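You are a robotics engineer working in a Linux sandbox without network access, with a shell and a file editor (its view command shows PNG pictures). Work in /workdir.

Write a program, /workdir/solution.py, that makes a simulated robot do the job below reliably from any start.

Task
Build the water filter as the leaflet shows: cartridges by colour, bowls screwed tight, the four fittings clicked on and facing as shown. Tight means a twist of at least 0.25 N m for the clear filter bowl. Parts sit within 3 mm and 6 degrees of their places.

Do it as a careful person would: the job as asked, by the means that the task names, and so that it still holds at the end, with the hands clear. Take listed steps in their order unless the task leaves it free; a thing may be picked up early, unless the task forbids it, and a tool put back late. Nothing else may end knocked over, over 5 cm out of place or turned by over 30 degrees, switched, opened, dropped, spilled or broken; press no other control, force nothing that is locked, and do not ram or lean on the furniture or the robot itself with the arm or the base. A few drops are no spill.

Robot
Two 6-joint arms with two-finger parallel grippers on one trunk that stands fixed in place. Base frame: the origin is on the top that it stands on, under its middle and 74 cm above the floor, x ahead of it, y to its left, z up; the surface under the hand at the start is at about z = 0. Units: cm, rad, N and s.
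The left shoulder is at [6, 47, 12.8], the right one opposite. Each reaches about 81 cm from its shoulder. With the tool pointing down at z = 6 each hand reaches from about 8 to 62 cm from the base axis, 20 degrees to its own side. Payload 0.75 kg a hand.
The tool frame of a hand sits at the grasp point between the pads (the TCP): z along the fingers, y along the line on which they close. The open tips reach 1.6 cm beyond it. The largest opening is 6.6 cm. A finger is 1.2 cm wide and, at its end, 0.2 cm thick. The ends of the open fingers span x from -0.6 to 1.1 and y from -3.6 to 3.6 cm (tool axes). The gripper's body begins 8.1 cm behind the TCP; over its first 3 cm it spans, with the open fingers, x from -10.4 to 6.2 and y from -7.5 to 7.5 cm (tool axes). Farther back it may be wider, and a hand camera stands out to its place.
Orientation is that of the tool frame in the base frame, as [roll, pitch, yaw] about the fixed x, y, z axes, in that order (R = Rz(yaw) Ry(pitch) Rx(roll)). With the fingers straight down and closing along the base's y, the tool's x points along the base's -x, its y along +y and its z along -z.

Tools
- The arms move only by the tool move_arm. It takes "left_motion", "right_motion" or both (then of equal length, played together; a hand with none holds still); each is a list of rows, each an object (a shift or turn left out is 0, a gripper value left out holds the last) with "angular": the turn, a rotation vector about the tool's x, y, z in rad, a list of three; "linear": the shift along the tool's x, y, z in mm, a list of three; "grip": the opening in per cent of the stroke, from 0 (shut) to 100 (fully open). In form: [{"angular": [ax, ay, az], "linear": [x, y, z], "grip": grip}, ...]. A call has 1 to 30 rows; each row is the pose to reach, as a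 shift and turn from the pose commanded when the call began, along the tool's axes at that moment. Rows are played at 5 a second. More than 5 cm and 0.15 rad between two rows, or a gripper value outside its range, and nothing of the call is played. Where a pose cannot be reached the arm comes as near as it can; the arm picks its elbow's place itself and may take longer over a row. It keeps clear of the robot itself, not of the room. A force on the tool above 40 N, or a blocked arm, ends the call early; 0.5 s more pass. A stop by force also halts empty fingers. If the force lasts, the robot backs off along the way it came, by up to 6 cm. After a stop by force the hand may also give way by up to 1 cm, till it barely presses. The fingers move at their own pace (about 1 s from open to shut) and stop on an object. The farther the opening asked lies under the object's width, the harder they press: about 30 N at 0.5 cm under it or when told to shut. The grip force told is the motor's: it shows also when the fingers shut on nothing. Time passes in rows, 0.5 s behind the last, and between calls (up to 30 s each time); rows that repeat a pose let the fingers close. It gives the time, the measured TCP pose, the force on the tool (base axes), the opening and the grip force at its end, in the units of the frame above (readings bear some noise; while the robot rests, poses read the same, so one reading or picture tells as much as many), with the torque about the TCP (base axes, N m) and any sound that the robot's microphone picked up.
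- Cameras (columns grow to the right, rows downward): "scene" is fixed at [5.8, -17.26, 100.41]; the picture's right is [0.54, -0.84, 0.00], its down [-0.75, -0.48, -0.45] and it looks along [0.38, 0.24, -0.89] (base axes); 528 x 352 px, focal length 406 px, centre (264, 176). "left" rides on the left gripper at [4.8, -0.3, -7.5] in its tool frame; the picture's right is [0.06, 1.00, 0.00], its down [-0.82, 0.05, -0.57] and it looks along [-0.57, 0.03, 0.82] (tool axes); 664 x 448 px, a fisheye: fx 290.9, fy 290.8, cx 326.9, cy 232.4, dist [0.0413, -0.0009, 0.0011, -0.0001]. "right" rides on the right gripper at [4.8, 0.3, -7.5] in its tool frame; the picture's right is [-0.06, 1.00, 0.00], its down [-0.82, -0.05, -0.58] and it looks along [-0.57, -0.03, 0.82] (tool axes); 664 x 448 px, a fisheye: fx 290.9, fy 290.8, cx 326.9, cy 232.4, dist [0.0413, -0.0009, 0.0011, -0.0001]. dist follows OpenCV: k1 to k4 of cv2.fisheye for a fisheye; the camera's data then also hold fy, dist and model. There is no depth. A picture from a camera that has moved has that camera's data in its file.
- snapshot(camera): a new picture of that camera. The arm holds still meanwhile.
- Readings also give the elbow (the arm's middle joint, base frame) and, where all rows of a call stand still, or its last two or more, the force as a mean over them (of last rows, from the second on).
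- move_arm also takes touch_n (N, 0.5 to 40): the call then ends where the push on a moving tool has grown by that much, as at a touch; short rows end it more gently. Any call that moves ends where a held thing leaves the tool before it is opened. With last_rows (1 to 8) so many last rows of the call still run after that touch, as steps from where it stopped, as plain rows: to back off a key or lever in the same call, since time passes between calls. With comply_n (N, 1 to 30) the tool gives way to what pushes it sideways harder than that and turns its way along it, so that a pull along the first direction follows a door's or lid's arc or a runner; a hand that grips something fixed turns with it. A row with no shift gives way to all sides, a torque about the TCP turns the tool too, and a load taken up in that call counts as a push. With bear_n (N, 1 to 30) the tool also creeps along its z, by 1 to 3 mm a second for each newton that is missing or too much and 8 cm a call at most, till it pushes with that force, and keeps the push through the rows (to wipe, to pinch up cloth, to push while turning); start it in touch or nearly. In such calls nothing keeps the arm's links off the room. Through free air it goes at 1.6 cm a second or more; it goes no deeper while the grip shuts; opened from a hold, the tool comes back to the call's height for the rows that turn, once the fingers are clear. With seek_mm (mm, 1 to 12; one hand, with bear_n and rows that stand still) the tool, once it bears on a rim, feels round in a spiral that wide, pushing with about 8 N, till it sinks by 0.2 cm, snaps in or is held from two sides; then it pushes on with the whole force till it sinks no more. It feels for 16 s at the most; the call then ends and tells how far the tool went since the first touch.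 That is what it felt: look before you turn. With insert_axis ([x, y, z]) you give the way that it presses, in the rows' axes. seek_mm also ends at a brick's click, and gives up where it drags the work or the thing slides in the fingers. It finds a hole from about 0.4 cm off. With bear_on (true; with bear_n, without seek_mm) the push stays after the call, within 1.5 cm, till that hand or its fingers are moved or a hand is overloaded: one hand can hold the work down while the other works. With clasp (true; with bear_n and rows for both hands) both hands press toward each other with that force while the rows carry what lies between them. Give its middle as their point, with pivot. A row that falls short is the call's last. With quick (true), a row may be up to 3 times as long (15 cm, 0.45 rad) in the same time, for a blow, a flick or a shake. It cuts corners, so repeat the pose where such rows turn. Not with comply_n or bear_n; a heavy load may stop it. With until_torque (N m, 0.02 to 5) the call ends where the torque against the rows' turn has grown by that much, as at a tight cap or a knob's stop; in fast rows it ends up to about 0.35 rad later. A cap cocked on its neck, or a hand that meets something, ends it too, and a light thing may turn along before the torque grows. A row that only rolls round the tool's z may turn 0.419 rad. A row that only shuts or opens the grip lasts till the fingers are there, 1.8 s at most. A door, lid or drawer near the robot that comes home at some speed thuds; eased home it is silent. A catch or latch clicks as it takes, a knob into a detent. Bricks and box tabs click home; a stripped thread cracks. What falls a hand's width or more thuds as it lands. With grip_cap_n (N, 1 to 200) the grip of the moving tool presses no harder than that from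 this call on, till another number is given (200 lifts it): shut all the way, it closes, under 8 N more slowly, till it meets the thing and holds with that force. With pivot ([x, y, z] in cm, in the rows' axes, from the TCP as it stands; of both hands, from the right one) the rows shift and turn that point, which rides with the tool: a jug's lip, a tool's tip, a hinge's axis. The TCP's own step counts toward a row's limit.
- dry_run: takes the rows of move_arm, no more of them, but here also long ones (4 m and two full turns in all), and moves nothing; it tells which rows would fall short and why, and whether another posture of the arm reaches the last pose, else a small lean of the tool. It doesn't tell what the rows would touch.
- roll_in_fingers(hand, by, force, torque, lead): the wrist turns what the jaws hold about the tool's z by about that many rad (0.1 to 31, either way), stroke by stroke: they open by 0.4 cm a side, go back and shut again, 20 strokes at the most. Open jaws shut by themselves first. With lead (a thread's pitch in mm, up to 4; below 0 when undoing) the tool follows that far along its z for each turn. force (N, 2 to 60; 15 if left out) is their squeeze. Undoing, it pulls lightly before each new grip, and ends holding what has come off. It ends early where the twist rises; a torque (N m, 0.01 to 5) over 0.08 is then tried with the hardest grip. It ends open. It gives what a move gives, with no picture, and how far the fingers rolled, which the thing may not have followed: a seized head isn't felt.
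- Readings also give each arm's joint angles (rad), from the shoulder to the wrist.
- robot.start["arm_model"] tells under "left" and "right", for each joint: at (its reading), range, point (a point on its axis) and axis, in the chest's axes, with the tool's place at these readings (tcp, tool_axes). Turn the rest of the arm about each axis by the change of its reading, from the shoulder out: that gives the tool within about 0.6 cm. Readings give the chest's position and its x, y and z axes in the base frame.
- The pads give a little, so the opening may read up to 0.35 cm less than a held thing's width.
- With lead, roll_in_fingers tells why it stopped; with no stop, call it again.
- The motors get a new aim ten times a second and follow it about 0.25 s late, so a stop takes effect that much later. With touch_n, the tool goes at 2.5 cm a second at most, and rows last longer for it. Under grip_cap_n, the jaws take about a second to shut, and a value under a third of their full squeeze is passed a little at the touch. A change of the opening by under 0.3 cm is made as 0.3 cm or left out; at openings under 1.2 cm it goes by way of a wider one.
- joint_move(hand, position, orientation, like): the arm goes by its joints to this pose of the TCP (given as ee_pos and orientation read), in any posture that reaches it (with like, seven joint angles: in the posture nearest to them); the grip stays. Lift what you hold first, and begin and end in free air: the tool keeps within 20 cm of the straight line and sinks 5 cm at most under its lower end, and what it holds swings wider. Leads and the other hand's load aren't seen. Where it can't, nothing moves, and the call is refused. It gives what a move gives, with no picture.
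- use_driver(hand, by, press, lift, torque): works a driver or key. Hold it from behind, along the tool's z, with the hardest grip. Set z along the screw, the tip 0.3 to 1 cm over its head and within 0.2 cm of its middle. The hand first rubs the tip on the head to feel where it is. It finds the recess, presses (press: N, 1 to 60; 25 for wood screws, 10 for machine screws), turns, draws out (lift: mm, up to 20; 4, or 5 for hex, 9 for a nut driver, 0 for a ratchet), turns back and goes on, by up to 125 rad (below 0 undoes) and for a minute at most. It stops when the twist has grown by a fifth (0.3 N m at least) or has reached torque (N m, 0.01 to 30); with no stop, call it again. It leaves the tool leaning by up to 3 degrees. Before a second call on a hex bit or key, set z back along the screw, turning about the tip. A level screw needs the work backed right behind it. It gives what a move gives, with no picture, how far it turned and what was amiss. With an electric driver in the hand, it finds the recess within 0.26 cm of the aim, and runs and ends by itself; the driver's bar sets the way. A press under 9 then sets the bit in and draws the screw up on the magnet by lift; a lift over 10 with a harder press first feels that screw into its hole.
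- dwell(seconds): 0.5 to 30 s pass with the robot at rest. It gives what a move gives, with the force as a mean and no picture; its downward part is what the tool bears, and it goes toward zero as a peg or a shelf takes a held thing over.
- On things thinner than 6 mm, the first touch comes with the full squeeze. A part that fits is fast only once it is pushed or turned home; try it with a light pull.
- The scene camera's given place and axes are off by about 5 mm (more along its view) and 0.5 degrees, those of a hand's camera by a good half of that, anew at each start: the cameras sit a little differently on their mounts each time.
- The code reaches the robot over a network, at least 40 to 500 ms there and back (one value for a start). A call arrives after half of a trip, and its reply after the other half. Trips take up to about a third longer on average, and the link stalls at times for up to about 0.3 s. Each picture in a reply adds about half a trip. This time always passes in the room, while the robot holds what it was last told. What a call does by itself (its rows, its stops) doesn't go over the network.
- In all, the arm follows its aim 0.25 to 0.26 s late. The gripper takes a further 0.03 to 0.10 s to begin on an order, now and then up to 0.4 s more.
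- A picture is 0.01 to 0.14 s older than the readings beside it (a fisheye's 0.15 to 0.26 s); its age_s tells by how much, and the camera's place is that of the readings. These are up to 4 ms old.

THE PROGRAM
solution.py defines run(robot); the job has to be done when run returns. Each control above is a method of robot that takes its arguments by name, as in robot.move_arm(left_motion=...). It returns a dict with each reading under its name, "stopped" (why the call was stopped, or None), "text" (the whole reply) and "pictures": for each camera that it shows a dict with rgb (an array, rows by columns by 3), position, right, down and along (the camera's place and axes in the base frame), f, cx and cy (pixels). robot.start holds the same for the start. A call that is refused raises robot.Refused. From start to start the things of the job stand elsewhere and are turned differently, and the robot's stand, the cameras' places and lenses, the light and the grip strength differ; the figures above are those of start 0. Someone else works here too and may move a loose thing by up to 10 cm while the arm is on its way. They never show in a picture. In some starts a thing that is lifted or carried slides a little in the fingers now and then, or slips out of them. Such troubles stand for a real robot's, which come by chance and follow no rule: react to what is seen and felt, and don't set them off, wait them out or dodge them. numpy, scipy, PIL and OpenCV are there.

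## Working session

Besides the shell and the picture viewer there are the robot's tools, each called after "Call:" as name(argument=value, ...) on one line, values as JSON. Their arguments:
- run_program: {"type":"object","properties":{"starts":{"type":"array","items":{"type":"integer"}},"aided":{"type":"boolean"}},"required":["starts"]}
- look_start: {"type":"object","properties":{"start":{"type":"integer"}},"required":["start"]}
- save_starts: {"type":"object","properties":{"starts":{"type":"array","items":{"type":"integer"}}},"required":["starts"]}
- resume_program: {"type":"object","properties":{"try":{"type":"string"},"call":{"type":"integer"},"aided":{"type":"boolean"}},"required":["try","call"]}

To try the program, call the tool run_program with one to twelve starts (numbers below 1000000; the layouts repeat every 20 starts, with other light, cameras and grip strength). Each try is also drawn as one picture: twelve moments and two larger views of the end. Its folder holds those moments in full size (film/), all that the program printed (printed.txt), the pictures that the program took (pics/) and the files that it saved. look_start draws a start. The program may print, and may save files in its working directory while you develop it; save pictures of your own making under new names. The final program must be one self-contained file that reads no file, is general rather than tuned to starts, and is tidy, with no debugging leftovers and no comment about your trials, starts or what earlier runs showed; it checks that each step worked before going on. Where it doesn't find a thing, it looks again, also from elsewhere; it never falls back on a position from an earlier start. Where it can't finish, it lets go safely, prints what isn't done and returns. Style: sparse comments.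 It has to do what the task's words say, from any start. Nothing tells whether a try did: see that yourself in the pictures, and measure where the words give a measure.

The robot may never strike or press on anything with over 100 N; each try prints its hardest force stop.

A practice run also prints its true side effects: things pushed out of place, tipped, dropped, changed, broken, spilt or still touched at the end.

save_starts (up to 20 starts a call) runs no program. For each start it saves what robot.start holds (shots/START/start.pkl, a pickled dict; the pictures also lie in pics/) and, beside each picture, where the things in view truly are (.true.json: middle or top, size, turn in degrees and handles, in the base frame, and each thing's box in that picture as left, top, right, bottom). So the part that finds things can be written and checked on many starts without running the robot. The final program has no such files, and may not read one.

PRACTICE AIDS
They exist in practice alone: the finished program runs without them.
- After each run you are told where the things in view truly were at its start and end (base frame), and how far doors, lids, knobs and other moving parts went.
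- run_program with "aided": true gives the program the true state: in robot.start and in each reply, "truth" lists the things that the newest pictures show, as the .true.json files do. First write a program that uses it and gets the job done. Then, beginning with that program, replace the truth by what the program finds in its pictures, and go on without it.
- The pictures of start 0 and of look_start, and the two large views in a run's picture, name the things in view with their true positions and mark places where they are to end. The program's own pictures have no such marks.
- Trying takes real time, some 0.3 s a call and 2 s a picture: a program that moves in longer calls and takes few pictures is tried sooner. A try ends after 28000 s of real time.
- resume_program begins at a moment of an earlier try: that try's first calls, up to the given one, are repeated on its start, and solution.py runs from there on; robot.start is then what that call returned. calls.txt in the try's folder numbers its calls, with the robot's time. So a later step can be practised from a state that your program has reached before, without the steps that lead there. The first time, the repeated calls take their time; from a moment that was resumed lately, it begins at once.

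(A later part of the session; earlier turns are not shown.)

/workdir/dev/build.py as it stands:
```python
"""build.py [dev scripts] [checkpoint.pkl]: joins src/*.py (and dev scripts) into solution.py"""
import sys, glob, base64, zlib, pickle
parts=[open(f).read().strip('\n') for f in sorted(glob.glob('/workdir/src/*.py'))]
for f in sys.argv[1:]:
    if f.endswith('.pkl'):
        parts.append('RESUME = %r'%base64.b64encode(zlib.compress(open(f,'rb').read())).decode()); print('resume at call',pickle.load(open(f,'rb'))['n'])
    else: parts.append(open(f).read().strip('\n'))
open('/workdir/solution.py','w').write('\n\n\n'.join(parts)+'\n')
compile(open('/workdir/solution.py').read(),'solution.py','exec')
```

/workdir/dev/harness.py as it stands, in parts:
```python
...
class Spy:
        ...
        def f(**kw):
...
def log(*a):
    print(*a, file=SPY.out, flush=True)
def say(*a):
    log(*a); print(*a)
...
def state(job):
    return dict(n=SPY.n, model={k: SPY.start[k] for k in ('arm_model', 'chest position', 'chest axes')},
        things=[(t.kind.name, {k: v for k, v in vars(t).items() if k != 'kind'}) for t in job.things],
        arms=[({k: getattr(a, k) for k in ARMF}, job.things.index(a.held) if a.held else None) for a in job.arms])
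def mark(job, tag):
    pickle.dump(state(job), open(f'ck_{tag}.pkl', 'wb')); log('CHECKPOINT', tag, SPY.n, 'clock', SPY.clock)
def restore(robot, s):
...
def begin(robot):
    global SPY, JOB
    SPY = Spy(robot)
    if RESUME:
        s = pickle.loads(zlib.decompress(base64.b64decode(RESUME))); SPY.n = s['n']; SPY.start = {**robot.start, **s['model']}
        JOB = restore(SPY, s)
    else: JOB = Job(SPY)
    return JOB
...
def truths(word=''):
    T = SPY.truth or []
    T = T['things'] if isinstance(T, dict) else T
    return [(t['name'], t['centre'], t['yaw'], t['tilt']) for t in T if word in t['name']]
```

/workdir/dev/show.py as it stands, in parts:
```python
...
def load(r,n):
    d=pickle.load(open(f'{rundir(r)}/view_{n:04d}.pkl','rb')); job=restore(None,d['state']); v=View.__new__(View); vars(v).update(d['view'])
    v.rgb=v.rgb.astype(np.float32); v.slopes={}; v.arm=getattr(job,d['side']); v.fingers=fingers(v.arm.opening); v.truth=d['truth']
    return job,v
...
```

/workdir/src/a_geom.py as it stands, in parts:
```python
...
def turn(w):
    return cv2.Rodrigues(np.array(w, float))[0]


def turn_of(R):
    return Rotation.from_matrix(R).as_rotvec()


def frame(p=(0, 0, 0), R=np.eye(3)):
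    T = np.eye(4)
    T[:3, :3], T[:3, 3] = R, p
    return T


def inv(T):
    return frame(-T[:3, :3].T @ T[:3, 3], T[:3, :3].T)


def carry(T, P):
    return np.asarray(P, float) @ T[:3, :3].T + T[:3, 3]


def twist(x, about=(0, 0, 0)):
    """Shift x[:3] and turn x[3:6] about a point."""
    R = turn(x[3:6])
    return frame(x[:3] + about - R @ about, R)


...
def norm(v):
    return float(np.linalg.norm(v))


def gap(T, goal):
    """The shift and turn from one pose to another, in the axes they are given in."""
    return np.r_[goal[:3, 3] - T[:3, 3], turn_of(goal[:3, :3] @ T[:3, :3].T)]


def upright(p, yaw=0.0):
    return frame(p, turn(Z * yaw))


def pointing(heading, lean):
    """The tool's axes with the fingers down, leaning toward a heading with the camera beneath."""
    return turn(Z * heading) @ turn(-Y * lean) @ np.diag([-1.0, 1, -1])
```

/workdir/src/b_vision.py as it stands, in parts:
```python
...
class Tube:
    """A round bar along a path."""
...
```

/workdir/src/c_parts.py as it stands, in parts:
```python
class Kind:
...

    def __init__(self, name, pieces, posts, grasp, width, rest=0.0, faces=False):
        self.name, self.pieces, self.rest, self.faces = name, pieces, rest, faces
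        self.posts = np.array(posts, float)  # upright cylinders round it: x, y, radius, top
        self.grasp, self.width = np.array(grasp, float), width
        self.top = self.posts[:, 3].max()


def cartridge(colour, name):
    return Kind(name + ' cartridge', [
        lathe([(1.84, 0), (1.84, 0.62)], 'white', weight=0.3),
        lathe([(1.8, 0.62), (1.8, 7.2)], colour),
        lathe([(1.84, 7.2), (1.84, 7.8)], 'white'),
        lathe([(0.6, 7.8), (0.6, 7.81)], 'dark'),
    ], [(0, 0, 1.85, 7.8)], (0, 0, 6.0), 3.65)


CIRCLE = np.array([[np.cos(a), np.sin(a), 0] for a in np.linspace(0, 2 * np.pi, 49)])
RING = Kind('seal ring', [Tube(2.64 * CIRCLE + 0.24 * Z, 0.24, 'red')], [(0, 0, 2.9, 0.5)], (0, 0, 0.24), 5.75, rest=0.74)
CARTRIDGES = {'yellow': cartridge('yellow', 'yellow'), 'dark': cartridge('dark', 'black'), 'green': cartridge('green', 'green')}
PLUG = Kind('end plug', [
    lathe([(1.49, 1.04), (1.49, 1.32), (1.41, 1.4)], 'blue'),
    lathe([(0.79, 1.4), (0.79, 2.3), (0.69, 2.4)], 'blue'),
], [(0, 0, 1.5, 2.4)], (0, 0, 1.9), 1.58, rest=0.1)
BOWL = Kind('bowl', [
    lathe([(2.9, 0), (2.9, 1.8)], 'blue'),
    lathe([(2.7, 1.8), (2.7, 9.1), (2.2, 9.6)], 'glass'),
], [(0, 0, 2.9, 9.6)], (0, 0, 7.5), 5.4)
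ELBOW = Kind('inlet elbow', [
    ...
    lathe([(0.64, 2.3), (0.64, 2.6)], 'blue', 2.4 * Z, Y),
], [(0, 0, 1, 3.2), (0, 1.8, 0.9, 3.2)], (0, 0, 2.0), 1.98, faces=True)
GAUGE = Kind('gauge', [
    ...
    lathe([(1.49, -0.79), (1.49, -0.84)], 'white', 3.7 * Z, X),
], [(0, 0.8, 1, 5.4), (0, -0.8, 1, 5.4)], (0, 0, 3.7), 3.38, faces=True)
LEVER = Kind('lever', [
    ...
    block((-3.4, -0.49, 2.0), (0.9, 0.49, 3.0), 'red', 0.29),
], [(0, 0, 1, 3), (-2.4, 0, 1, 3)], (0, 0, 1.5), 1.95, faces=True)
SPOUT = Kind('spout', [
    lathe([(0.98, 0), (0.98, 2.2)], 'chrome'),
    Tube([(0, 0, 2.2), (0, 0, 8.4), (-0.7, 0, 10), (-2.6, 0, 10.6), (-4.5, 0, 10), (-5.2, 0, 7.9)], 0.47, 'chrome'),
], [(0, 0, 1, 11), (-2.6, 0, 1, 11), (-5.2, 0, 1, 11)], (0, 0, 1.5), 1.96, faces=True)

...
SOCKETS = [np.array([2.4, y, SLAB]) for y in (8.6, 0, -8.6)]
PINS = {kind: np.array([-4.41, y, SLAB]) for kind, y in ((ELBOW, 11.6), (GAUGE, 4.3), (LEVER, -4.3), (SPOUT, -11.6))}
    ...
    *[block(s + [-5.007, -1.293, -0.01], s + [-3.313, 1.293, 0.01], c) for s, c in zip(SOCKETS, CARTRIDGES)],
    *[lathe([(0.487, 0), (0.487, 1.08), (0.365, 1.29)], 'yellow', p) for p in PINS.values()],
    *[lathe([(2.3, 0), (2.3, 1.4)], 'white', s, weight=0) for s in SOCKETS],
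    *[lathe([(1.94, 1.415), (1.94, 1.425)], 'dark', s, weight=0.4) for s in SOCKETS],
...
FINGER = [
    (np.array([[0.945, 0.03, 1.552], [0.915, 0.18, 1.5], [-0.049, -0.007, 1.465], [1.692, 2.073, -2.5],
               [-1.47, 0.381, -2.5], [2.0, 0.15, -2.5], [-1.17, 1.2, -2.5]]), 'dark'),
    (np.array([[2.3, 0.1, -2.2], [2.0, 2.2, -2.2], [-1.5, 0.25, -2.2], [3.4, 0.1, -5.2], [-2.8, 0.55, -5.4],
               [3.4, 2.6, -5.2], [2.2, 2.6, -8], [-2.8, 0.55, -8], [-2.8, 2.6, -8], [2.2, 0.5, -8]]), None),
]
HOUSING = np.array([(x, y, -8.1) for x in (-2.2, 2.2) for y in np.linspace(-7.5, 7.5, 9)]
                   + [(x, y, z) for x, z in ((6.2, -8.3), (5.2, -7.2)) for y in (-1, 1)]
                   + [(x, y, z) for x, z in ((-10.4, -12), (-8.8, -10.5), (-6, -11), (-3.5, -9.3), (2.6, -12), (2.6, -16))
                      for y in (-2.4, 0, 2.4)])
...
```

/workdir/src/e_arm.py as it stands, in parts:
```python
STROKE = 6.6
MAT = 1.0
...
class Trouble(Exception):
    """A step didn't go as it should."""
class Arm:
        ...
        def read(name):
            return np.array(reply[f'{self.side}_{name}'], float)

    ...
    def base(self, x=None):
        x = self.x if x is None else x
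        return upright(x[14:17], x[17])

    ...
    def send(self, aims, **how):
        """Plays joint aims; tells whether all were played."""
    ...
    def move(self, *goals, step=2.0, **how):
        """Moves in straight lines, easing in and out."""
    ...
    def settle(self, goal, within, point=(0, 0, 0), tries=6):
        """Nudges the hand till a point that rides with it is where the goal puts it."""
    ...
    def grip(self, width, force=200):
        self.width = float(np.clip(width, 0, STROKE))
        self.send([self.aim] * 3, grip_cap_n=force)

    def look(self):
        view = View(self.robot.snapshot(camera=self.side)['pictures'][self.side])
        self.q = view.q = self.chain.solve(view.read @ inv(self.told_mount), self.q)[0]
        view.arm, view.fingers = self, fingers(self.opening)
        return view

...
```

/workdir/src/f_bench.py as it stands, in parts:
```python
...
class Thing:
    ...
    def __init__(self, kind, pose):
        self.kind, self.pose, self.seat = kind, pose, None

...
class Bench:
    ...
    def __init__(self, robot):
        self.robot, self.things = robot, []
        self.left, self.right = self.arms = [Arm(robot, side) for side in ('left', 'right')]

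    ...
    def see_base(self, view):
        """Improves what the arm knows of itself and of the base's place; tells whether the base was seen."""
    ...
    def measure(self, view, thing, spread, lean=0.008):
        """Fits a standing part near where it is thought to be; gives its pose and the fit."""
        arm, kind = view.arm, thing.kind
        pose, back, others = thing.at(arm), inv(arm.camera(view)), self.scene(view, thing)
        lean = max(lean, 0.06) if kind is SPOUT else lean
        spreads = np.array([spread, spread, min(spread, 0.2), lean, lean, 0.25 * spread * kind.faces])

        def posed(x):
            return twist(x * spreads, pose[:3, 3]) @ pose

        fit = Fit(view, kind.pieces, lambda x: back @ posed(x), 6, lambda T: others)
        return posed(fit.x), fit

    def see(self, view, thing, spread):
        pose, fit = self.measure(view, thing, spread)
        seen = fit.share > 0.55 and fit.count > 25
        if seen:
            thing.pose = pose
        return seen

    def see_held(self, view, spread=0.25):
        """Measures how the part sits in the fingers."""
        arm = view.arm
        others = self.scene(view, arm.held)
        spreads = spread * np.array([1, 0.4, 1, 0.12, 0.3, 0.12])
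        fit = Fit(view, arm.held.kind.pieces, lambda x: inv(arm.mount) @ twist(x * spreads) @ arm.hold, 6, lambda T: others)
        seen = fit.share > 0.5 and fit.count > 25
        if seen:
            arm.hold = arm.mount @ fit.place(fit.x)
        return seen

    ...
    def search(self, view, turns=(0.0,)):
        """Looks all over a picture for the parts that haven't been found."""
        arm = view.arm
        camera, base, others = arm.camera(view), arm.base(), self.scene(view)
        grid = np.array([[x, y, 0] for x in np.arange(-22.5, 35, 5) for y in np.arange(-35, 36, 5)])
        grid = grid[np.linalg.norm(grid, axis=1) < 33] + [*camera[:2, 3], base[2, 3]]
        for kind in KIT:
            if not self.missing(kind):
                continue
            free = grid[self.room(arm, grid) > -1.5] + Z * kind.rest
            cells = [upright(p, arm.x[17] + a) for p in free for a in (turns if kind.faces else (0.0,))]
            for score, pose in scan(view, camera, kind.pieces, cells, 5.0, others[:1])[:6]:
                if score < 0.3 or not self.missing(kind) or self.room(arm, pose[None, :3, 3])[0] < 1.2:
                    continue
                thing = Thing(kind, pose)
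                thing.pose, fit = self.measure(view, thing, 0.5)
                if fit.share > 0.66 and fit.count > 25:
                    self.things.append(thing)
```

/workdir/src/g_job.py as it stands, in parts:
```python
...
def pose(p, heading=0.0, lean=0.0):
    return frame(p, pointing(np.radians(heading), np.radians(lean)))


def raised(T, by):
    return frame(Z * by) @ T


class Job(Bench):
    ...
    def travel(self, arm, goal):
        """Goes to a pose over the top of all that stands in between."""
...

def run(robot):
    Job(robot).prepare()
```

View /workdir/v/a.png

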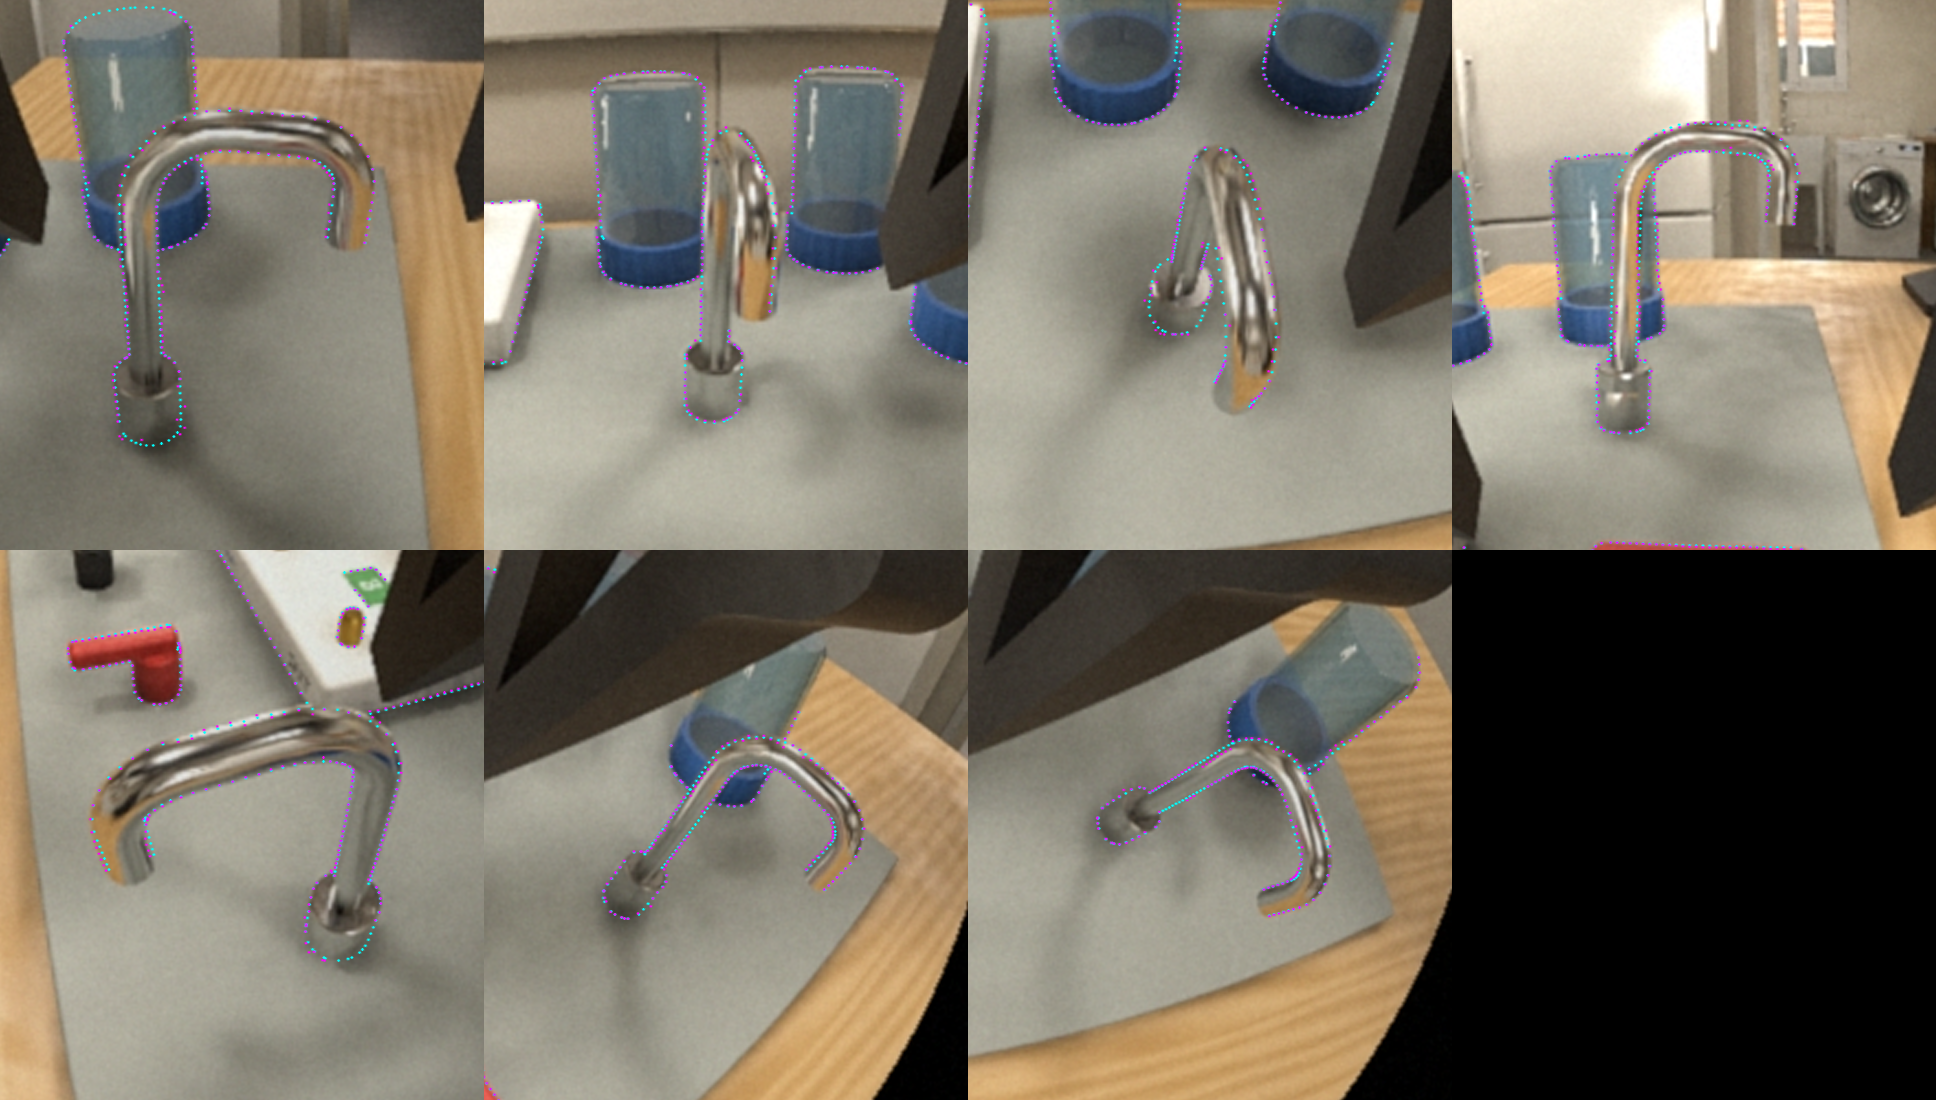

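```bash
cd /workdir && python3 - <<'E'
s=open('/workdir/src/c_parts.py').read()
s=s.replace('''    def __init__(self, name, pieces, posts, grasp, width, rest=0.0, faces=False):
        self.name, self.pieces, self.rest, self.faces = name, pieces, rest, faces
        self.posts = np.array(posts, float)  # upright cylinders round it: x, y, radius, top
        self.grasp, self.width = np.array(grasp, float), width
        self.top = self.posts[:, 3].max()
''','''    def __init__(self, name, pieces, posts, grasp=(0, 0, 0), dip=1.5, width=0.0, rest=frame(), faces=False):
        self.name, self.pieces, self.faces = name, pieces, faces
        self.posts = np.array(posts, float)  # upright cylinders round it: x, y, radius, top
        self.top = self.posts[:, 3].max()
        self.grasp, self.dip, self.width = np.array(grasp, float), dip, width  # the tips go `dip` below `grasp`
        self.rest = rest  # how it stands on the mat
''')
s=s.replace("(0, 0, 6.0), 3.65)","(0, 0, 6.2), 1.5, 3.62)")
s=s.replace("(0, 0, 0.24), 5.75, rest=0.74)","(0, 0, 0.24), 0.55, 5.76, frame(0.74 * Z))")
s=s.replace("(0, 0, 1.9), 1.58, rest=0.1)","(0, 0, 2.0), 0.5, 1.58, frame(0.1 * Z))")
s=s.replace("(0, 0, 7.5), 5.4)","(0, 0, 8.0), 1.3, 5.4)")
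s=s.replace("(0, 0, 2.0), 1.98, faces=True)","(0, 0.8, 2.4), 1.2, 3.6, faces=True)")
s=s.replace("(0, 0, 3.7), 3.38, faces=True)","(0, 0, 3.7), 1.2, 3.38, faces=True)")
s=s.replace("(0, 0, 1.5), 1.95, faces=True)","(0, 0, 1.5), 1.0, 1.95, faces=True)")
s=s.replace("(0, 0, 1.5), 1.96, faces=True)","(0, 0, 6.0), 1.5, 0.94, frame(R=turn(-0.085 * Y)), faces=True)")
s=s.replace("""    Tube([(0, 0, 2.2), (0, 0, 8.4), (-0.7, 0, 10), (-2.6, 0, 10.6), (-4.5, 0, 10), (-5.2, 0, 7.9)], 0.47, 'chrome'),""",
"""    Tube(np.vstack([2.2 * Z, 2.4 * ARCH[:13] + [-2.4, 0, 8.15], 1.25 * ARCH[12:] + [-3.95, 0, 9.3], [-5.2, 0, 8]]), 0.47, 'chrome'),""")
s=s.replace("RING = Kind","ARCH = CIRCLE[:25, [0, 2, 1]]\nRING = Kind")
s=s.replace("""for p in PINS.values()],
    (0, 0, 0), 0, faces=True)""","""for p in PINS.values()])""")
open('/workdir/src/c_parts.py','w').write(s)
s=open('/workdir/src/f_bench.py').read()
s=s.replace("> -1.5] + Z * kind.rest","> -1.5]").replace("upright(p, arm.x[17] + a) for","upright(p, arm.x[17] + a) @ kind.rest for").replace("max(lean, 0.06) if","max(lean, 0.03) if")
open('/workdir/src/f_bench.py','w').write(s)
s=open('/workdir/src/g_job.py').read()
s=s[:s.index('def run(robot)')].rstrip('\n')+'''

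    def grasp(self, kind, T, heading, lean):
        """The hand's pose on a part that stands at T."""
        R = pointing(np.radians(heading), np.radians(lean))
        depth = 1.55 - (kind.dip - 0.5 * np.sin(np.radians(lean))) / np.cos(np.radians(lean))
        depth = max(depth, 0.3)
        return frame(carry(T, kind.grasp) - R @ [0.25 + 0.13 * depth, 0, depth], R)

    def strain(self, arm, hand, rise, opening, skip):
        """How awkward it is to work at a pose and to lift from it."""
        wrist = hand[:3, 3] - 20 * hand[:3, 2] - arm.chain.shoulder
        far, near = max(norm(wrist), norm(wrist + Z * rise)), norm(wrist[:2])
        jaws = np.vstack([(points + Y * opening / 2) * [1, side, 1] for points, _ in FINGER for side in (1, -1)])
        points = carry(hand, np.vstack([jaws[jaws[:, 2] < 0], HOUSING]))
        behind = 15 - carry(inv(arm.base()), points)[:, 0].max()
        room = min(self.room(arm, points, skip).min(), points[:, 2].min() - MAT, behind)
        if far > 59.8 or near < 14 or room < 0.2:
            return np.inf
        return max(0, far - 56.5) ** 2 / 2 + max(0, 24 - near) / 3 + 2 * max(0, 1.8 - room) ** 2

    def plan(self, thing, seat, rise, arms=None):
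        """The arm, the lean of its hand, and the headings at which to take a part and to fit it."""
        kind, options = thing.kind, []
        opening = min(STROKE, kind.width + 1.6)
        for arm in arms or self.arms:
            goal, yaw = arm.base() @ seat, np.degrees(arm.x[17])
            for lean in range(0, 56, 5):
                def best(T, headings, rise, bent):
                    return min((self.strain(arm, self.grasp(kind, T, h, lean), rise, opening, thing) + abs(h - yaw) / bent, h)
                               for h in headings)

                if kind.faces:
                    take, put = best(thing.pose, [heading_of(thing.pose)], 4, 60), best(goal, [yaw], rise, 60)
                else:
                    take = best(thing.pose, yaw + np.arange(-50, 51, 10), 4, 30)
                    put = best(goal, yaw - arm.sign * np.arange(-10, 81, 5), rise, 60)
                options.append((take[0] + put[0] + abs(lean - 5) / 10, len(options), arm, lean, take[1], put[1]))
        cost, _, *choice = min(options)
        if not np.isfinite(cost):
            raise Trouble(f'no hand can take the {kind.name} to its place')
        return choice

    def pick(self, arm, thing, heading, lean, force=200):
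        kind = thing.kind

        def goal():
            return self.grasp(kind, thing.pose, heading_of(thing.pose) if kind.faces else heading, lean)

        over = min(kind.top - kind.grasp[2], 2.0) + kind.dip + 1.0
        arm.width = min(STROKE, kind.width + 1.8)
        self.travel(arm, raised(goal(), over))
        for height, spread in ((over, 0.8), (0.45, 0.25)):
            if height < over:
                arm.move(raised(goal(), height), step=0.8)
            view = arm.look()
            self.see_base(view)
            if not self.see(view, thing, spread):
                raise Trouble(f'the {kind.name} is not where it was')
            arm.settle(raised(goal(), height), 0.15, tries=3)
        arm.settle(goal(), 0.1, 1.0 * Z)
        arm.grip(0, force)
        arm.held, arm.hold = thing, inv(arm.hand()) @ thing.pose

    def centred(self, arm, seat, heading):
        """The hand's pose that puts what it holds on a seat."""
        if arm.held.kind.faces:
            return seat @ inv(arm.hold)
        hand = seat @ inv(arm.hold)
        across = hand[:3, 1]
        return twist(np.r_[0, 0, 0, seat[:3, 2] * (np.radians(heading) - np.arctan2(-across[0], across[1]))], seat[:3, 3]) @ hand

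    def align(self, arm, seat, heading, height, within):
        """Brings the held part over its seat by sight."""
        for _ in range(5):
            view = arm.look()
            self.see_base(view)
            if not self.see_held(view):
                raise Trouble(f'the {arm.held.kind.name} is not seen in the hand')
            goal = raised(self.centred(arm, arm.base() @ seat, heading), height)
            off = (goal @ arm.hold - arm.hand() @ arm.hold)[:3, 3]
            log('   off', off, gap(arm.hand(), goal)[3:] * 1e3)
            close = norm(off[:2]) < 0.25 and abs(off[2]) < 0.5
            if arm.settle(goal, within, arm.hold[:3, 3]) and close:
                return goal
        raise Trouble(f'the {arm.held.kind.name} would not line up')


def heading_of(T):
    return float(np.degrees(np.arctan2(T[1, 0], T[0, 0])))
'''
open('/workdir/src/g_job.py','w').write(s)
E
cat > /tmp/o1.py <<'E'
import sys; sys.path.insert(0,'/workdir/dev')
from show import *
job=restore(None,pickle.load(open('runs/006_start0/ck_prepared.pkl','rb')))
for n in (36,38,40):
    j,v=load(6,n); v.arm=job.right; job.search(v)
for t in job.things[12:]: print(t.kind.name,t.pose[:3,3],turn_of(t.pose[:3,:3]))
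for a in job.arms: a.bias[:,1]-=16.5e-3; a.bias[:,2]-=6e-3
import types
SPY=types.SimpleNamespace(n=41,start=pickle.load(open('shots/0/start.pkl','rb')))
pickle.dump(state(job),open('/tmp/ck6.pkl','wb'))
def near(kind): return min((t for t in job.things if t.kind is kind and t.seat is None),key=lambda t:norm(t.pose[:2,3]-job.left.base()[:2,3]))
steps=[(RING,frame(SOCKETS[k]),2.5) for k in (2,1,0)]+[(CARTRIDGES[c],frame(SOCKETS[k]),3) for k,c in ((2,'green'),(1,'dark'),(0,'yellow'))]+[(PLUG,frame(SOCKETS[k]+6.8*Z),2) for k in (2,1,0)]+[(BOWL,frame(SOCKETS[k]),10) for k in (0,1,2)]+[(k,frame(p),2.5) for k,p in PINS.items()]
for kind,seat,rise in steps:
    t=near(kind); t0=time.time()
    try: a,*r=job.plan(t,seat,rise); print(kind.name,a.side,np.array(r),round(time.time()-t0,2))
    except Trouble as e: print(e)
    t.seat=seat
E
python3 /tmp/o1.py
```

```text
spout [ 31.55 -24.43   0.99] [ 0.01 -0.09  0.02]
bowl [ 43.39 -22.72   0.98] [-0.    0.    0.02]
bowl [ 43.53 -32.71   1.  ] [-0.    0.    0.02]
bowl [ 34.66 -36.43   0.87] [-0.    0.    0.02]Traceback (most recent call last):
  File "/tmp/o1.py", line 10, in <module>
    pickle.dump(state(job),open('/tmp/ck6.pkl','wb'))
                ~~~~~^^^^^
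  File "<string>", line 28, in state
AttributeError: 'NoneType' object has no attribute 'n'
```

```bash
cd /workdir && sed -i 's/^SPY=types/import show; show.SPY=types/' /tmp/o1.py && python3 /tmp/o1.py
```

```text
spout [ 31.55 -24.43   0.99] [ 0.01 -0.09  0.02]
bowl [ 43.39 -22.72   0.98] [-0.    0.    0.02]
bowl [ 43.53 -32.71   1.  ] [-0.    0.    0.02]
bowl [ 34.66 -36.43   0.87] [-0.    0.    0.02]
seal ring right [30.   50.94  0.94] 0.25
seal ring left [ 20.     0.94 -49.06] 0.25
seal ring left [5.   0.94 0.94] 0.26
green cartridge left [ 45.     0.94 -49.06] 0.27
black cartridge left [ 25.     0.94 -34.06] 0.28
yellow cartridge left [5.   0.94 0.94] 0.29
end plug left [ 45.     0.94 -49.06] 0.3
end plug left [ 25.     0.94 -44.06] 0.3
end plug left [10.    0.94 -4.06] 0.31
bowl right [40.    0.94 45.94] 0.31
bowl right [30.    0.94 10.94] 0.32
bowl right [10.    0.94 10.94] 0.33
inlet elbow left [5.   0.62 0.94] 0.02
gauge left [5.   0.52 0.94] 0.02
lever right [5.   0.48 0.94] 0.02
spout right [5.   1.08 0.94] 0.02
```

```bash
cd /workdir && cat > dev/x1.py <<'E'
def nearest(job,kind): return min((t for t in job.things if t.kind is kind and t.seat is None),key=lambda t:norm(t.pose[:2,3]-job.left.base()[:2,3]))
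def run(robot):
    job = begin(robot)
    for k,force in ((2,3),(1,10),(0,1.5)):
        t=nearest(job,RING); seat=frame(SOCKETS[k])
        arm,lean,take,put=job.plan(t,seat,2.5,[job.left]); say('plan',lean,take,put)
        job.pick(arm,t,take,lean,force); say('opening',arm.opening)
        v=arm.look(); job.see_held(v)
        arm.move(raised(arm.hand(),2.5),step=0.8)
        v=arm.look(); job.see_held(v); say('hold',arm.hold[:3,3],arm.opening,truths('ring'))
        job.travel(arm,raised(job.centred(arm,arm.base()@seat,put),2.6))
        goal=job.align(arm,seat,put,2.0,0.06)
        for h in (1.4,1.0,0.6):
            goal=raised(job.centred(arm,arm.base()@seat,put),h); arm.move(goal,step=0.5,free=False); log('  err',gap(arm.hand(),goal)[:3])
        v=arm.look(); job.see_base(v); job.see_held(v); say('before release',(inv(arm.base()@seat)@arm.hand()@arm.hold)[:3,3])
        arm.grip(STROKE); arm.held=None; t.seat=seat
        arm.move(raised(arm.hand(),3),step=0.8)
        v=arm.look(); job.see_base(v); p,f=job.measure(v,t,0.2,0.05); say('after',(inv(arm.base()@seat)@p)[:3,3],f.share,truths('ring'),truths('base'))
        mark(job,f'ring{k}')
E
python3 dev/build.py dev/harness.py dev/x1.py /tmp/ck6.pkl
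```

```text
resume at call 41
```

Call:
resume_program(try="006_start0", call=41, aided=true)

```text
start 0: the program crashed; ended at 126 s after 13 calls; force stops 0; side effects: filter seal3 is still touched; picture: runs/007_start0/film.png
truly, at the start (base frame, cm): water filter base middle [40.4, -2.5, 3.3], turned -89.0 degrees; red seal ring middle [26.7, 30.7, 2.0], turned -89.0 degrees; yellow filter cartridge middle [43.3, 23.6, 4.9], turned -89.0 degrees; blue end plug middle [35.2, 30.9, 2.3], turned -89.0 degrees; red seal ring middle [26.8, 23.2, 2.0], turned -89.0 degrees; black filter cartridge middle [43.2, 31.1, 4.9], turned -89.0 degrees; blue end plug middle [35.3, 23.4, 2.3], turned -89.0 degrees; red seal ring middle [27.0, 15.7, 2.0], turned -89.0 degrees; green filter cartridge middle [43.5, 16.1, 4.9], turned -89.0 degrees; blue end plug middle [35.5, 15.9, 2.3], turned -89.0 degrees; clear filter bowl middle [43.8, -22.4, 5.8], turned -89.0 degrees; clear filter bowl middle [44.1, -32.4, 5.8], turned -89.0 degrees; clear filter bowl middle [35.1, -36.1, 5.8], turned -89.0 degrees; grey inlet elbow middle [27.2, 6.0, 2.6], turned -89.0 degrees; filter gauge middle [27.4, -3.8, 3.7], turned -89.0 degrees; red filter lever middle [27.7, -12.3, 2.5], turned -89.0 degrees
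truly, at the end (base frame, cm): water filter base middle [40.4, -2.5, 3.3], turned -89.0 degrees; red seal ring middle [26.7, 30.7, 2.0], turned -89.0 degrees; yellow filter cartridge middle [43.3, 23.6, 4.9], turned -89.0 degrees; blue end plug middle [35.2, 30.9, 2.3], turned -89.0 degrees; red seal ring middle [26.8, 23.2, 2.0], turned -89.0 degrees; black filter cartridge middle [43.2, 31.1, 4.9], turned -89.0 degrees; red seal ring middle [43.1, -10.7, 6.4], turned -144.0 degrees; green filter cartridge middle [43.5, 16.1, 4.9], turned -89.0 degrees; clear filter bowl middle [43.8, -22.4, 5.8], turned -89.0 degrees; clear filter bowl middle [44.1, -32.4, 5.8], turned -89.0 degrees; clear filter bowl middle [35.1, -36.1, 5.8], turned -89.0 degrees; grey inlet elbow middle [27.2, 6.0, 2.6], turned -89.0 degrees; filter gauge middle [27.4, -3.8, 3.7], turned -89.0 degrees; red filter lever middle [27.7, -12.3, 2.5], turned -89.0 degrees; filter spout middle [29.0, -24.3, 6.4], turned -88.0 degrees; pale parts board middle [35.9, -2.6, 1.1], turned -89.0 degrees
plan 40 0.9361861570901334 -54.063813842909866
opening 2.97
hold [0.36 0.03 1.39] 2.97 [('red seal ring', [26.7, 30.7, 2.0], -89.0, 0), ('red seal ring', [26.8, 23.2, 2.0], -89.0, 0), ('red seal ring', [27.0, 15.6, 4.5], -89.0, 0)]
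Traceback (most recent call last):
  File "solution.py", line 1035, in run
    goal=job.align(arm,seat,put,2.0,0.06)
  File "solution.py", line 938, in align
    raise Trouble(f'the {arm.held.kind.name} is not seen in the hand')
<run_path>.Trouble: the seal ring is not seen in the hand
```

```bash
cd /workdir && cut -c1-200 runs/007_start0/log.txt; python3 dev/show.py 7 -s 0.9
```

```text
plan 40 0.9361861570901334 -54.063813842909866
  # 42 move_arm 20  [25.56, 14.76, 4.92] F [-0.9, -2.0, 4.1] T [0.18, -0.1, 0.27] o 6.6 0.1  
  # 43 snapshot left 1
      fit 43 base 0.87 24 |x|=0.7 
      fit 43 seal ring 0.99 275 |x|=0.3 [-0.01 -0.01 -0.07  0.27 -0.04  0.  ]
  # 44 move_arm 2  [25.61, 14.87, 4.95] F [0.5, 1.0, -7.0] T [-0.17, 0.1, -0.22] o 6.6 0.1  
  # 45 move_arm 4  [25.62, 14.89, 3.57] F [-0.8, -1.0, 4.7] T [0.19, -0.07, 0.23] o 6.6 0.1  
  # 46 snapshot left 2
      fit 46 base 0.79 22 |x|=0.9 
      fit 46 seal ring 1.00 278 |x|=0.2 [ 0.04  0.05 -0.14  0.15  0.02  0.  ]
  # 47 move_arm 2  [25.54, 14.83, 3.04] F [0.5, -2.0, 3.8] T [0.18, -0.09, 0.23] o 6.6 0.1  
  # 48 move_arm 3 {'grip_cap_n': 3} [25.46, 14.85, 2.9] F [0.4, -1.2, 2.8] T [0.04, 0.01, 0.12] o 2.97 2.6  
opening 2.97
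  # 49 snapshot left 3
      fit 49 seal ring 0.23 34 |x|=0.4 [-0.35  0.05 -0.03 -0.06  0.02  0.07]
  # 50 move_arm 5  [25.5, 14.79, 5.38] F [0.3, 0.5, -6.8] T [-0.2, 0.11, -0.23] o 2.97 2.2  
  # 51 snapshot left 4
      fit 51 seal ring 0.28 43 |x|=0.4 [-0.37 -0.02 -0.08  0.12  0.   -0.08]
hold [0.36 0.03 1.39] 2.97 [('red seal ring', [26.7, 30.7, 2.0], -89.0, 0), ('red seal ring', [26.8, 23.2, 2.0], -89.0, 0), ('red seal ring', [27.0, 15.6, 4.5], -89.0, 0)]
  # 52 move_arm 4  [25.62, 14.83, 10.17] F [0.7, -0.6, -6.6] T [-0.26, 0.04, -0.25] o 2.97 1.8  
  # 53 move_arm 23  [42.22, -10.76, 7.65] F [2.2, -2.9, 4.9] T [0.25, 0.24, 0.04] o 2.97 2.7  
  # 54 snapshot left 5
      fit 54 base 0.97 165 |x|=0.8 
      fit 54 seal ring 0.24 36 |x|=0.3 [-0.33 -0.01 -0.08 -0.01  0.01  0.01]
```

View /workdir/v/a.png

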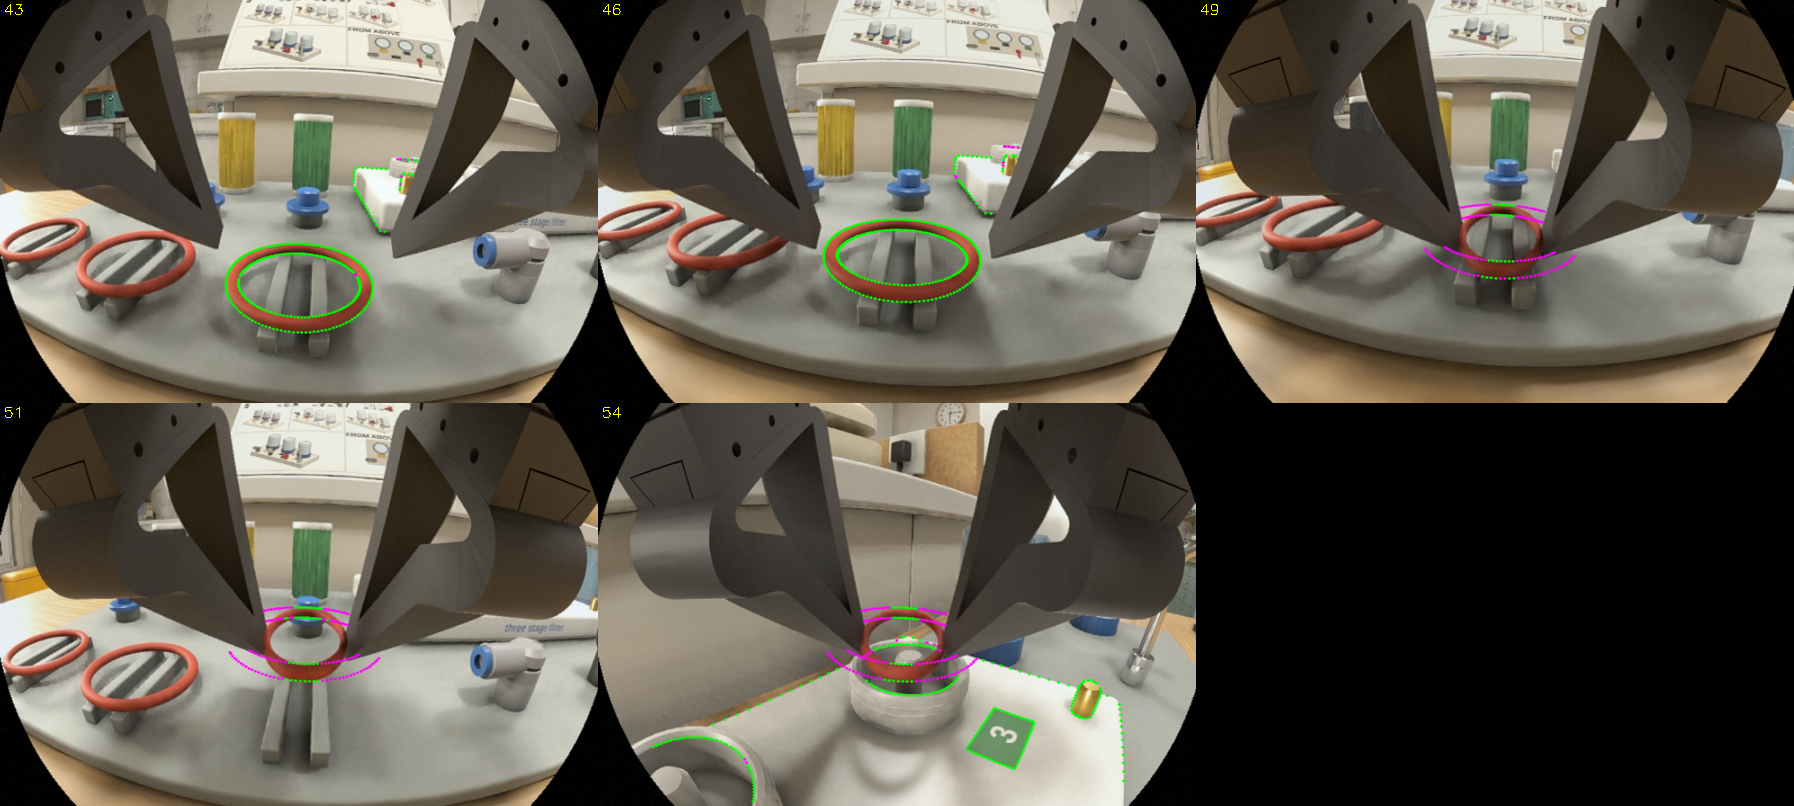

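```bash
cd /workdir && python3 - <<'E'
s=open('/workdir/src/g_job.py').read()
s=s.replace("def pick(self, arm, thing, heading, lean, force=200):","def pick(self, arm, thing, heading, lean, width=0.0, force=200):").replace("arm.grip(0, force)","arm.grip(width, force)")
open('/workdir/src/g_job.py','w').write(s)
s=open('/workdir/dev/x1.py').read()
s=s.replace("for k,force in ((2,3),(1,10),(0,1.5)):","for k,w in ((2,5.55),(1,5.45),(0,5.65)):").replace("job.pick(arm,t,take,lean,force)","job.pick(arm,t,take,lean,w)")
open('/workdir/dev/x1.py','w').write(s)
s=open('/workdir/src/f_bench.py').read()
s=s.replace("seen = fit.share > 0.5 and fit.count > 25\n        if seen:\n            arm.hold","seen = fit.share > 0.4 and fit.count > 25\n        if seen:\n            arm.hold")
open('/workdir/src/f_bench.py','w').write(s)
E
python3 dev/build.py dev/harness.py dev/x1.py /tmp/ck6.pkl
```

```text
resume at call 41
```

Call:
resume_program(try="006_start0", call=41, aided=true)

```text
start 0: the program crashed; ended at 127 s after 14 calls; force stops 0; side effects: none; picture: runs/008_start0/film.png
truly, at the start (base frame, cm): water filter base middle [40.4, -2.5, 3.3], turned -89.0 degrees; red seal ring middle [26.7, 30.7, 2.0], turned -89.0 degrees; yellow filter cartridge middle [43.3, 23.6, 4.9], turned -89.0 degrees; blue end plug middle [35.2, 30.9, 2.3], turned -89.0 degrees; red seal ring middle [26.8, 23.2, 2.0], turned -89.0 degrees; black filter cartridge middle [43.2, 31.1, 4.9], turned -89.0 degrees; blue end plug middle [35.3, 23.4, 2.3], turned -89.0 degrees; red seal ring middle [27.0, 15.7, 2.0], turned -89.0 degrees; green filter cartridge middle [43.5, 16.1, 4.9], turned -89.0 degrees; blue end plug middle [35.5, 15.9, 2.3], turned -89.0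 degrees; clear filter bowl middle [43.8, -22.4, 5.8], turned -89.0 degrees; clear filter bowl middle [44.1, -32.4, 5.8], turned -89.0 degrees; clear filter bowl middle [35.1, -36.1, 5.8], turned -89.0 degrees; grey inlet elbow middle [27.2, 6.0, 2.6], turned -89.0 degrees; filter gauge middle [27.4, -3.8, 3.7], turned -89.0 degrees; red filter lever middle [27.7, -12.3, 2.5], turned -89.0 degrees
truly, at the end (base frame, cm): water filter base middle [40.4, -2.5, 3.3], turned -89.0 degrees; red seal ring middle [26.7, 30.7, 2.0], turned -89.0 degrees; yellow filter cartridge middle [43.3, 23.6, 4.9], turned -89.0 degrees; blue end plug middle [35.2, 30.9, 2.3], turned -89.0 degrees; red seal ring middle [26.8, 23.2, 2.0], turned -89.0 degrees; black filter cartridge middle [43.2, 31.1, 4.9], turned -89.0 degrees; red seal ring middle [27.0, 15.4, 2.0], turned -89.0 degrees; green filter cartridge middle [43.5, 16.1, 4.9], turned -89.0 degrees; clear filter bowl middle [43.8, -22.4, 5.8], turned -89.0 degrees; clear filter bowl middle [44.1, -32.4, 5.8], turned -89.0 degrees; clear filter bowl middle [35.1, -36.1, 5.8], turned -89.0 degrees; grey inlet elbow middle [27.2, 6.0, 2.6], turned -89.0 degrees; filter gauge middle [27.4, -3.8, 3.7], turned -89.0 degrees; red filter lever middle [27.7, -12.3, 2.5], turned -89.0 degrees; filter spout middle [29.0, -24.3, 6.4], turned -88.0 degrees; pale parts board middle [35.9, -2.6, 1.1], turned -89.0 degrees
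plan 40 0.9361861570901334 -54.063813842909866
opening 5.38
hold [0.36 0.02 2.01] 5.57 [('red seal ring', [26.7, 30.7, 2.0], -89.0, 0), ('red seal ring', [26.8, 23.2, 2.0], -89.0, 0), ('red seal ring', [27.0, 15.4, 2.0], -89.0, 0)]
Traceback (most recent call last):
  File "solution.py", line 1035, in run
    goal=job.align(arm,seat,put,2.0,0.06)
  File "solution.py", line 938, in align
    raise Trouble(f'the {arm.held.kind.name} is not seen in the hand')
<run_path>.Trouble: the seal ring is not seen in the hand
```

```bash
cd /workdir && cut -c1-200 runs/008_start0/log.txt; python3 dev/show.py 8 46 49 51 -s 2 --crop 180 170 480 370
```

```text
plan 40 0.9361861570901334 -54.063813842909866
  # 42 move_arm 20  [25.57, 14.76, 4.89] F [-1.1, -1.7, 4.3] T [0.21, -0.1, 0.24] o 6.6 0.1  
  # 43 snapshot left 1
      fit 43 base 0.78 21 |x|=0.8 
      fit 43 seal ring 1.00 278 |x|=0.3 [-0.01 -0.01 -0.12  0.28 -0.04  0.  ]
  # 44 move_arm 2  [25.62, 14.85, 4.92] F [2.3, -8.4, -4.8] T [-0.05, 0.13, 0.03] o 6.6 0.1  
  # 45 move_arm 4  [25.61, 14.92, 3.55] F [-1.4, -1.6, 4.8] T [0.18, -0.07, 0.23] o 6.6 0.1  
  # 46 snapshot left 2
      fit 46 base 0.77 21 |x|=0.8 
      fit 46 seal ring 1.00 278 |x|=0.1 [ 0.01  0.06 -0.07  0.11  0.02  0.  ]
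  # 47 move_arm 2  [25.57, 14.9, 2.95] F [-1.2, 0.5, 3.9] T [0.17, -0.05, 0.2] o 6.6 0.1  
  # 48 move_arm 2  [25.56, 14.8, 3.06] F [0.8, 1.4, -6.9] T [-0.23, 0.12, -0.25] o 6.6 0.1  
  # 49 move_arm 3 {'grip_cap_n': 200} [25.61, 14.71, 3.17] F [1.8, -1.3, -5.2] T [-0.13, 0.08, -0.14] o 5.38 0.5  
opening 5.38
  # 50 snapshot left 3
      fit 50 seal ring 0.93 237 |x|=2.7 [-0.97 -1.53  1.97  0.19 -0.33  0.19]
  # 51 move_arm 5  [25.64, 14.65, 5.8] F [0.4, 1.0, -6.6] T [-0.19, 0.05, -0.2] o 5.57 0.0  
  # 52 snapshot left 4
      fit 52 seal ring 0.04 10 |x|=1.5 [-1.32  0.03 -0.53  0.02  0.34 -0.03]
hold [0.36 0.02 2.01] 5.57 [('red seal ring', [26.7, 30.7, 2.0], -89.0, 0), ('red seal ring', [26.8, 23.2, 2.0], -89.0, 0), ('red seal ring', [27.0, 15.4, 2.0], -89.0, 0)]
  # 53 move_arm 4  [25.75, 14.72, 10.55] F [0.0, -0.1, -6.0] T [-0.2, 0.02, -0.19] o 5.57 0.1  
  # 54 move_arm 23  [42.08, -10.68, 8.22] F [0.6, -3.4, 3.7] T [0.3, 0.12, 0.05] o 5.57 0.1  
  # 55 snapshot left 5
      fit 55 base 0.99 170 |x|=1.0 
      fit 55 seal ring 0.00 0 |x|=0.0 [0. 0. 0. 0. 0. 0.]
```

View /workdir/v/a.png

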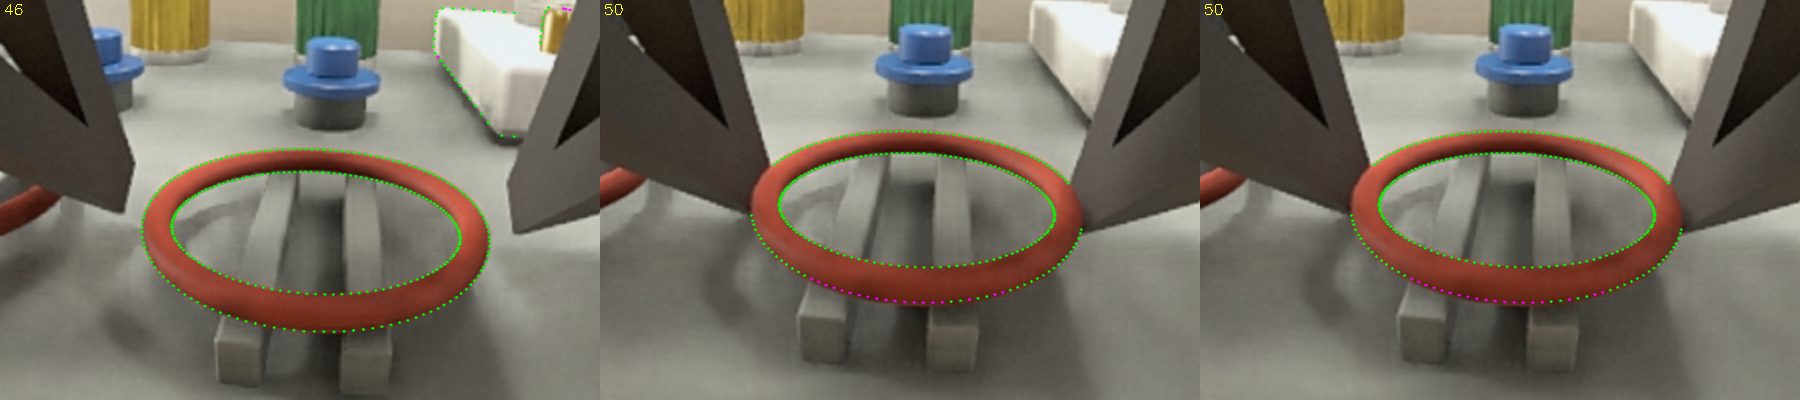

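```bash
cd /workdir && sed -i 's/(0, 0, 0.24), 0.55, 5.76/(0, 0, 0.24), 0.7, 5.76/' src/c_parts.py && cat > dev/x2.py <<'E'
def nearest(job,kind): return min((t for t in job.things if t.kind is kind and t.seat is None),key=lambda t:norm(t.pose[:2,3]-job.left.base()[:2,3]))
def run(robot):
    job = begin(robot); arm=job.left
    t=nearest(job,RING)
    job.pick(arm,t,0,10,0,2)
    arm.move(raised(arm.hand(),0.5),step=0.8)
    for w in (4.0,4.6,5.0,4.6,5.15,4.8,5.25,4.9,5.35,5.0,5.45,5.1,5.55):
        arm.grip(w); o=arm.opening; arm.send([arm.aim]*5); v=arm.look(); say(w,o,arm.opening,arm.reply['left_gripper_force'],arm.reply['stopped'],truths('ring')[-1][1:])
E
python3 dev/build.py dev/harness.py dev/x2.py /tmp/ck6.pkl
```

```text
resume at call 41
```

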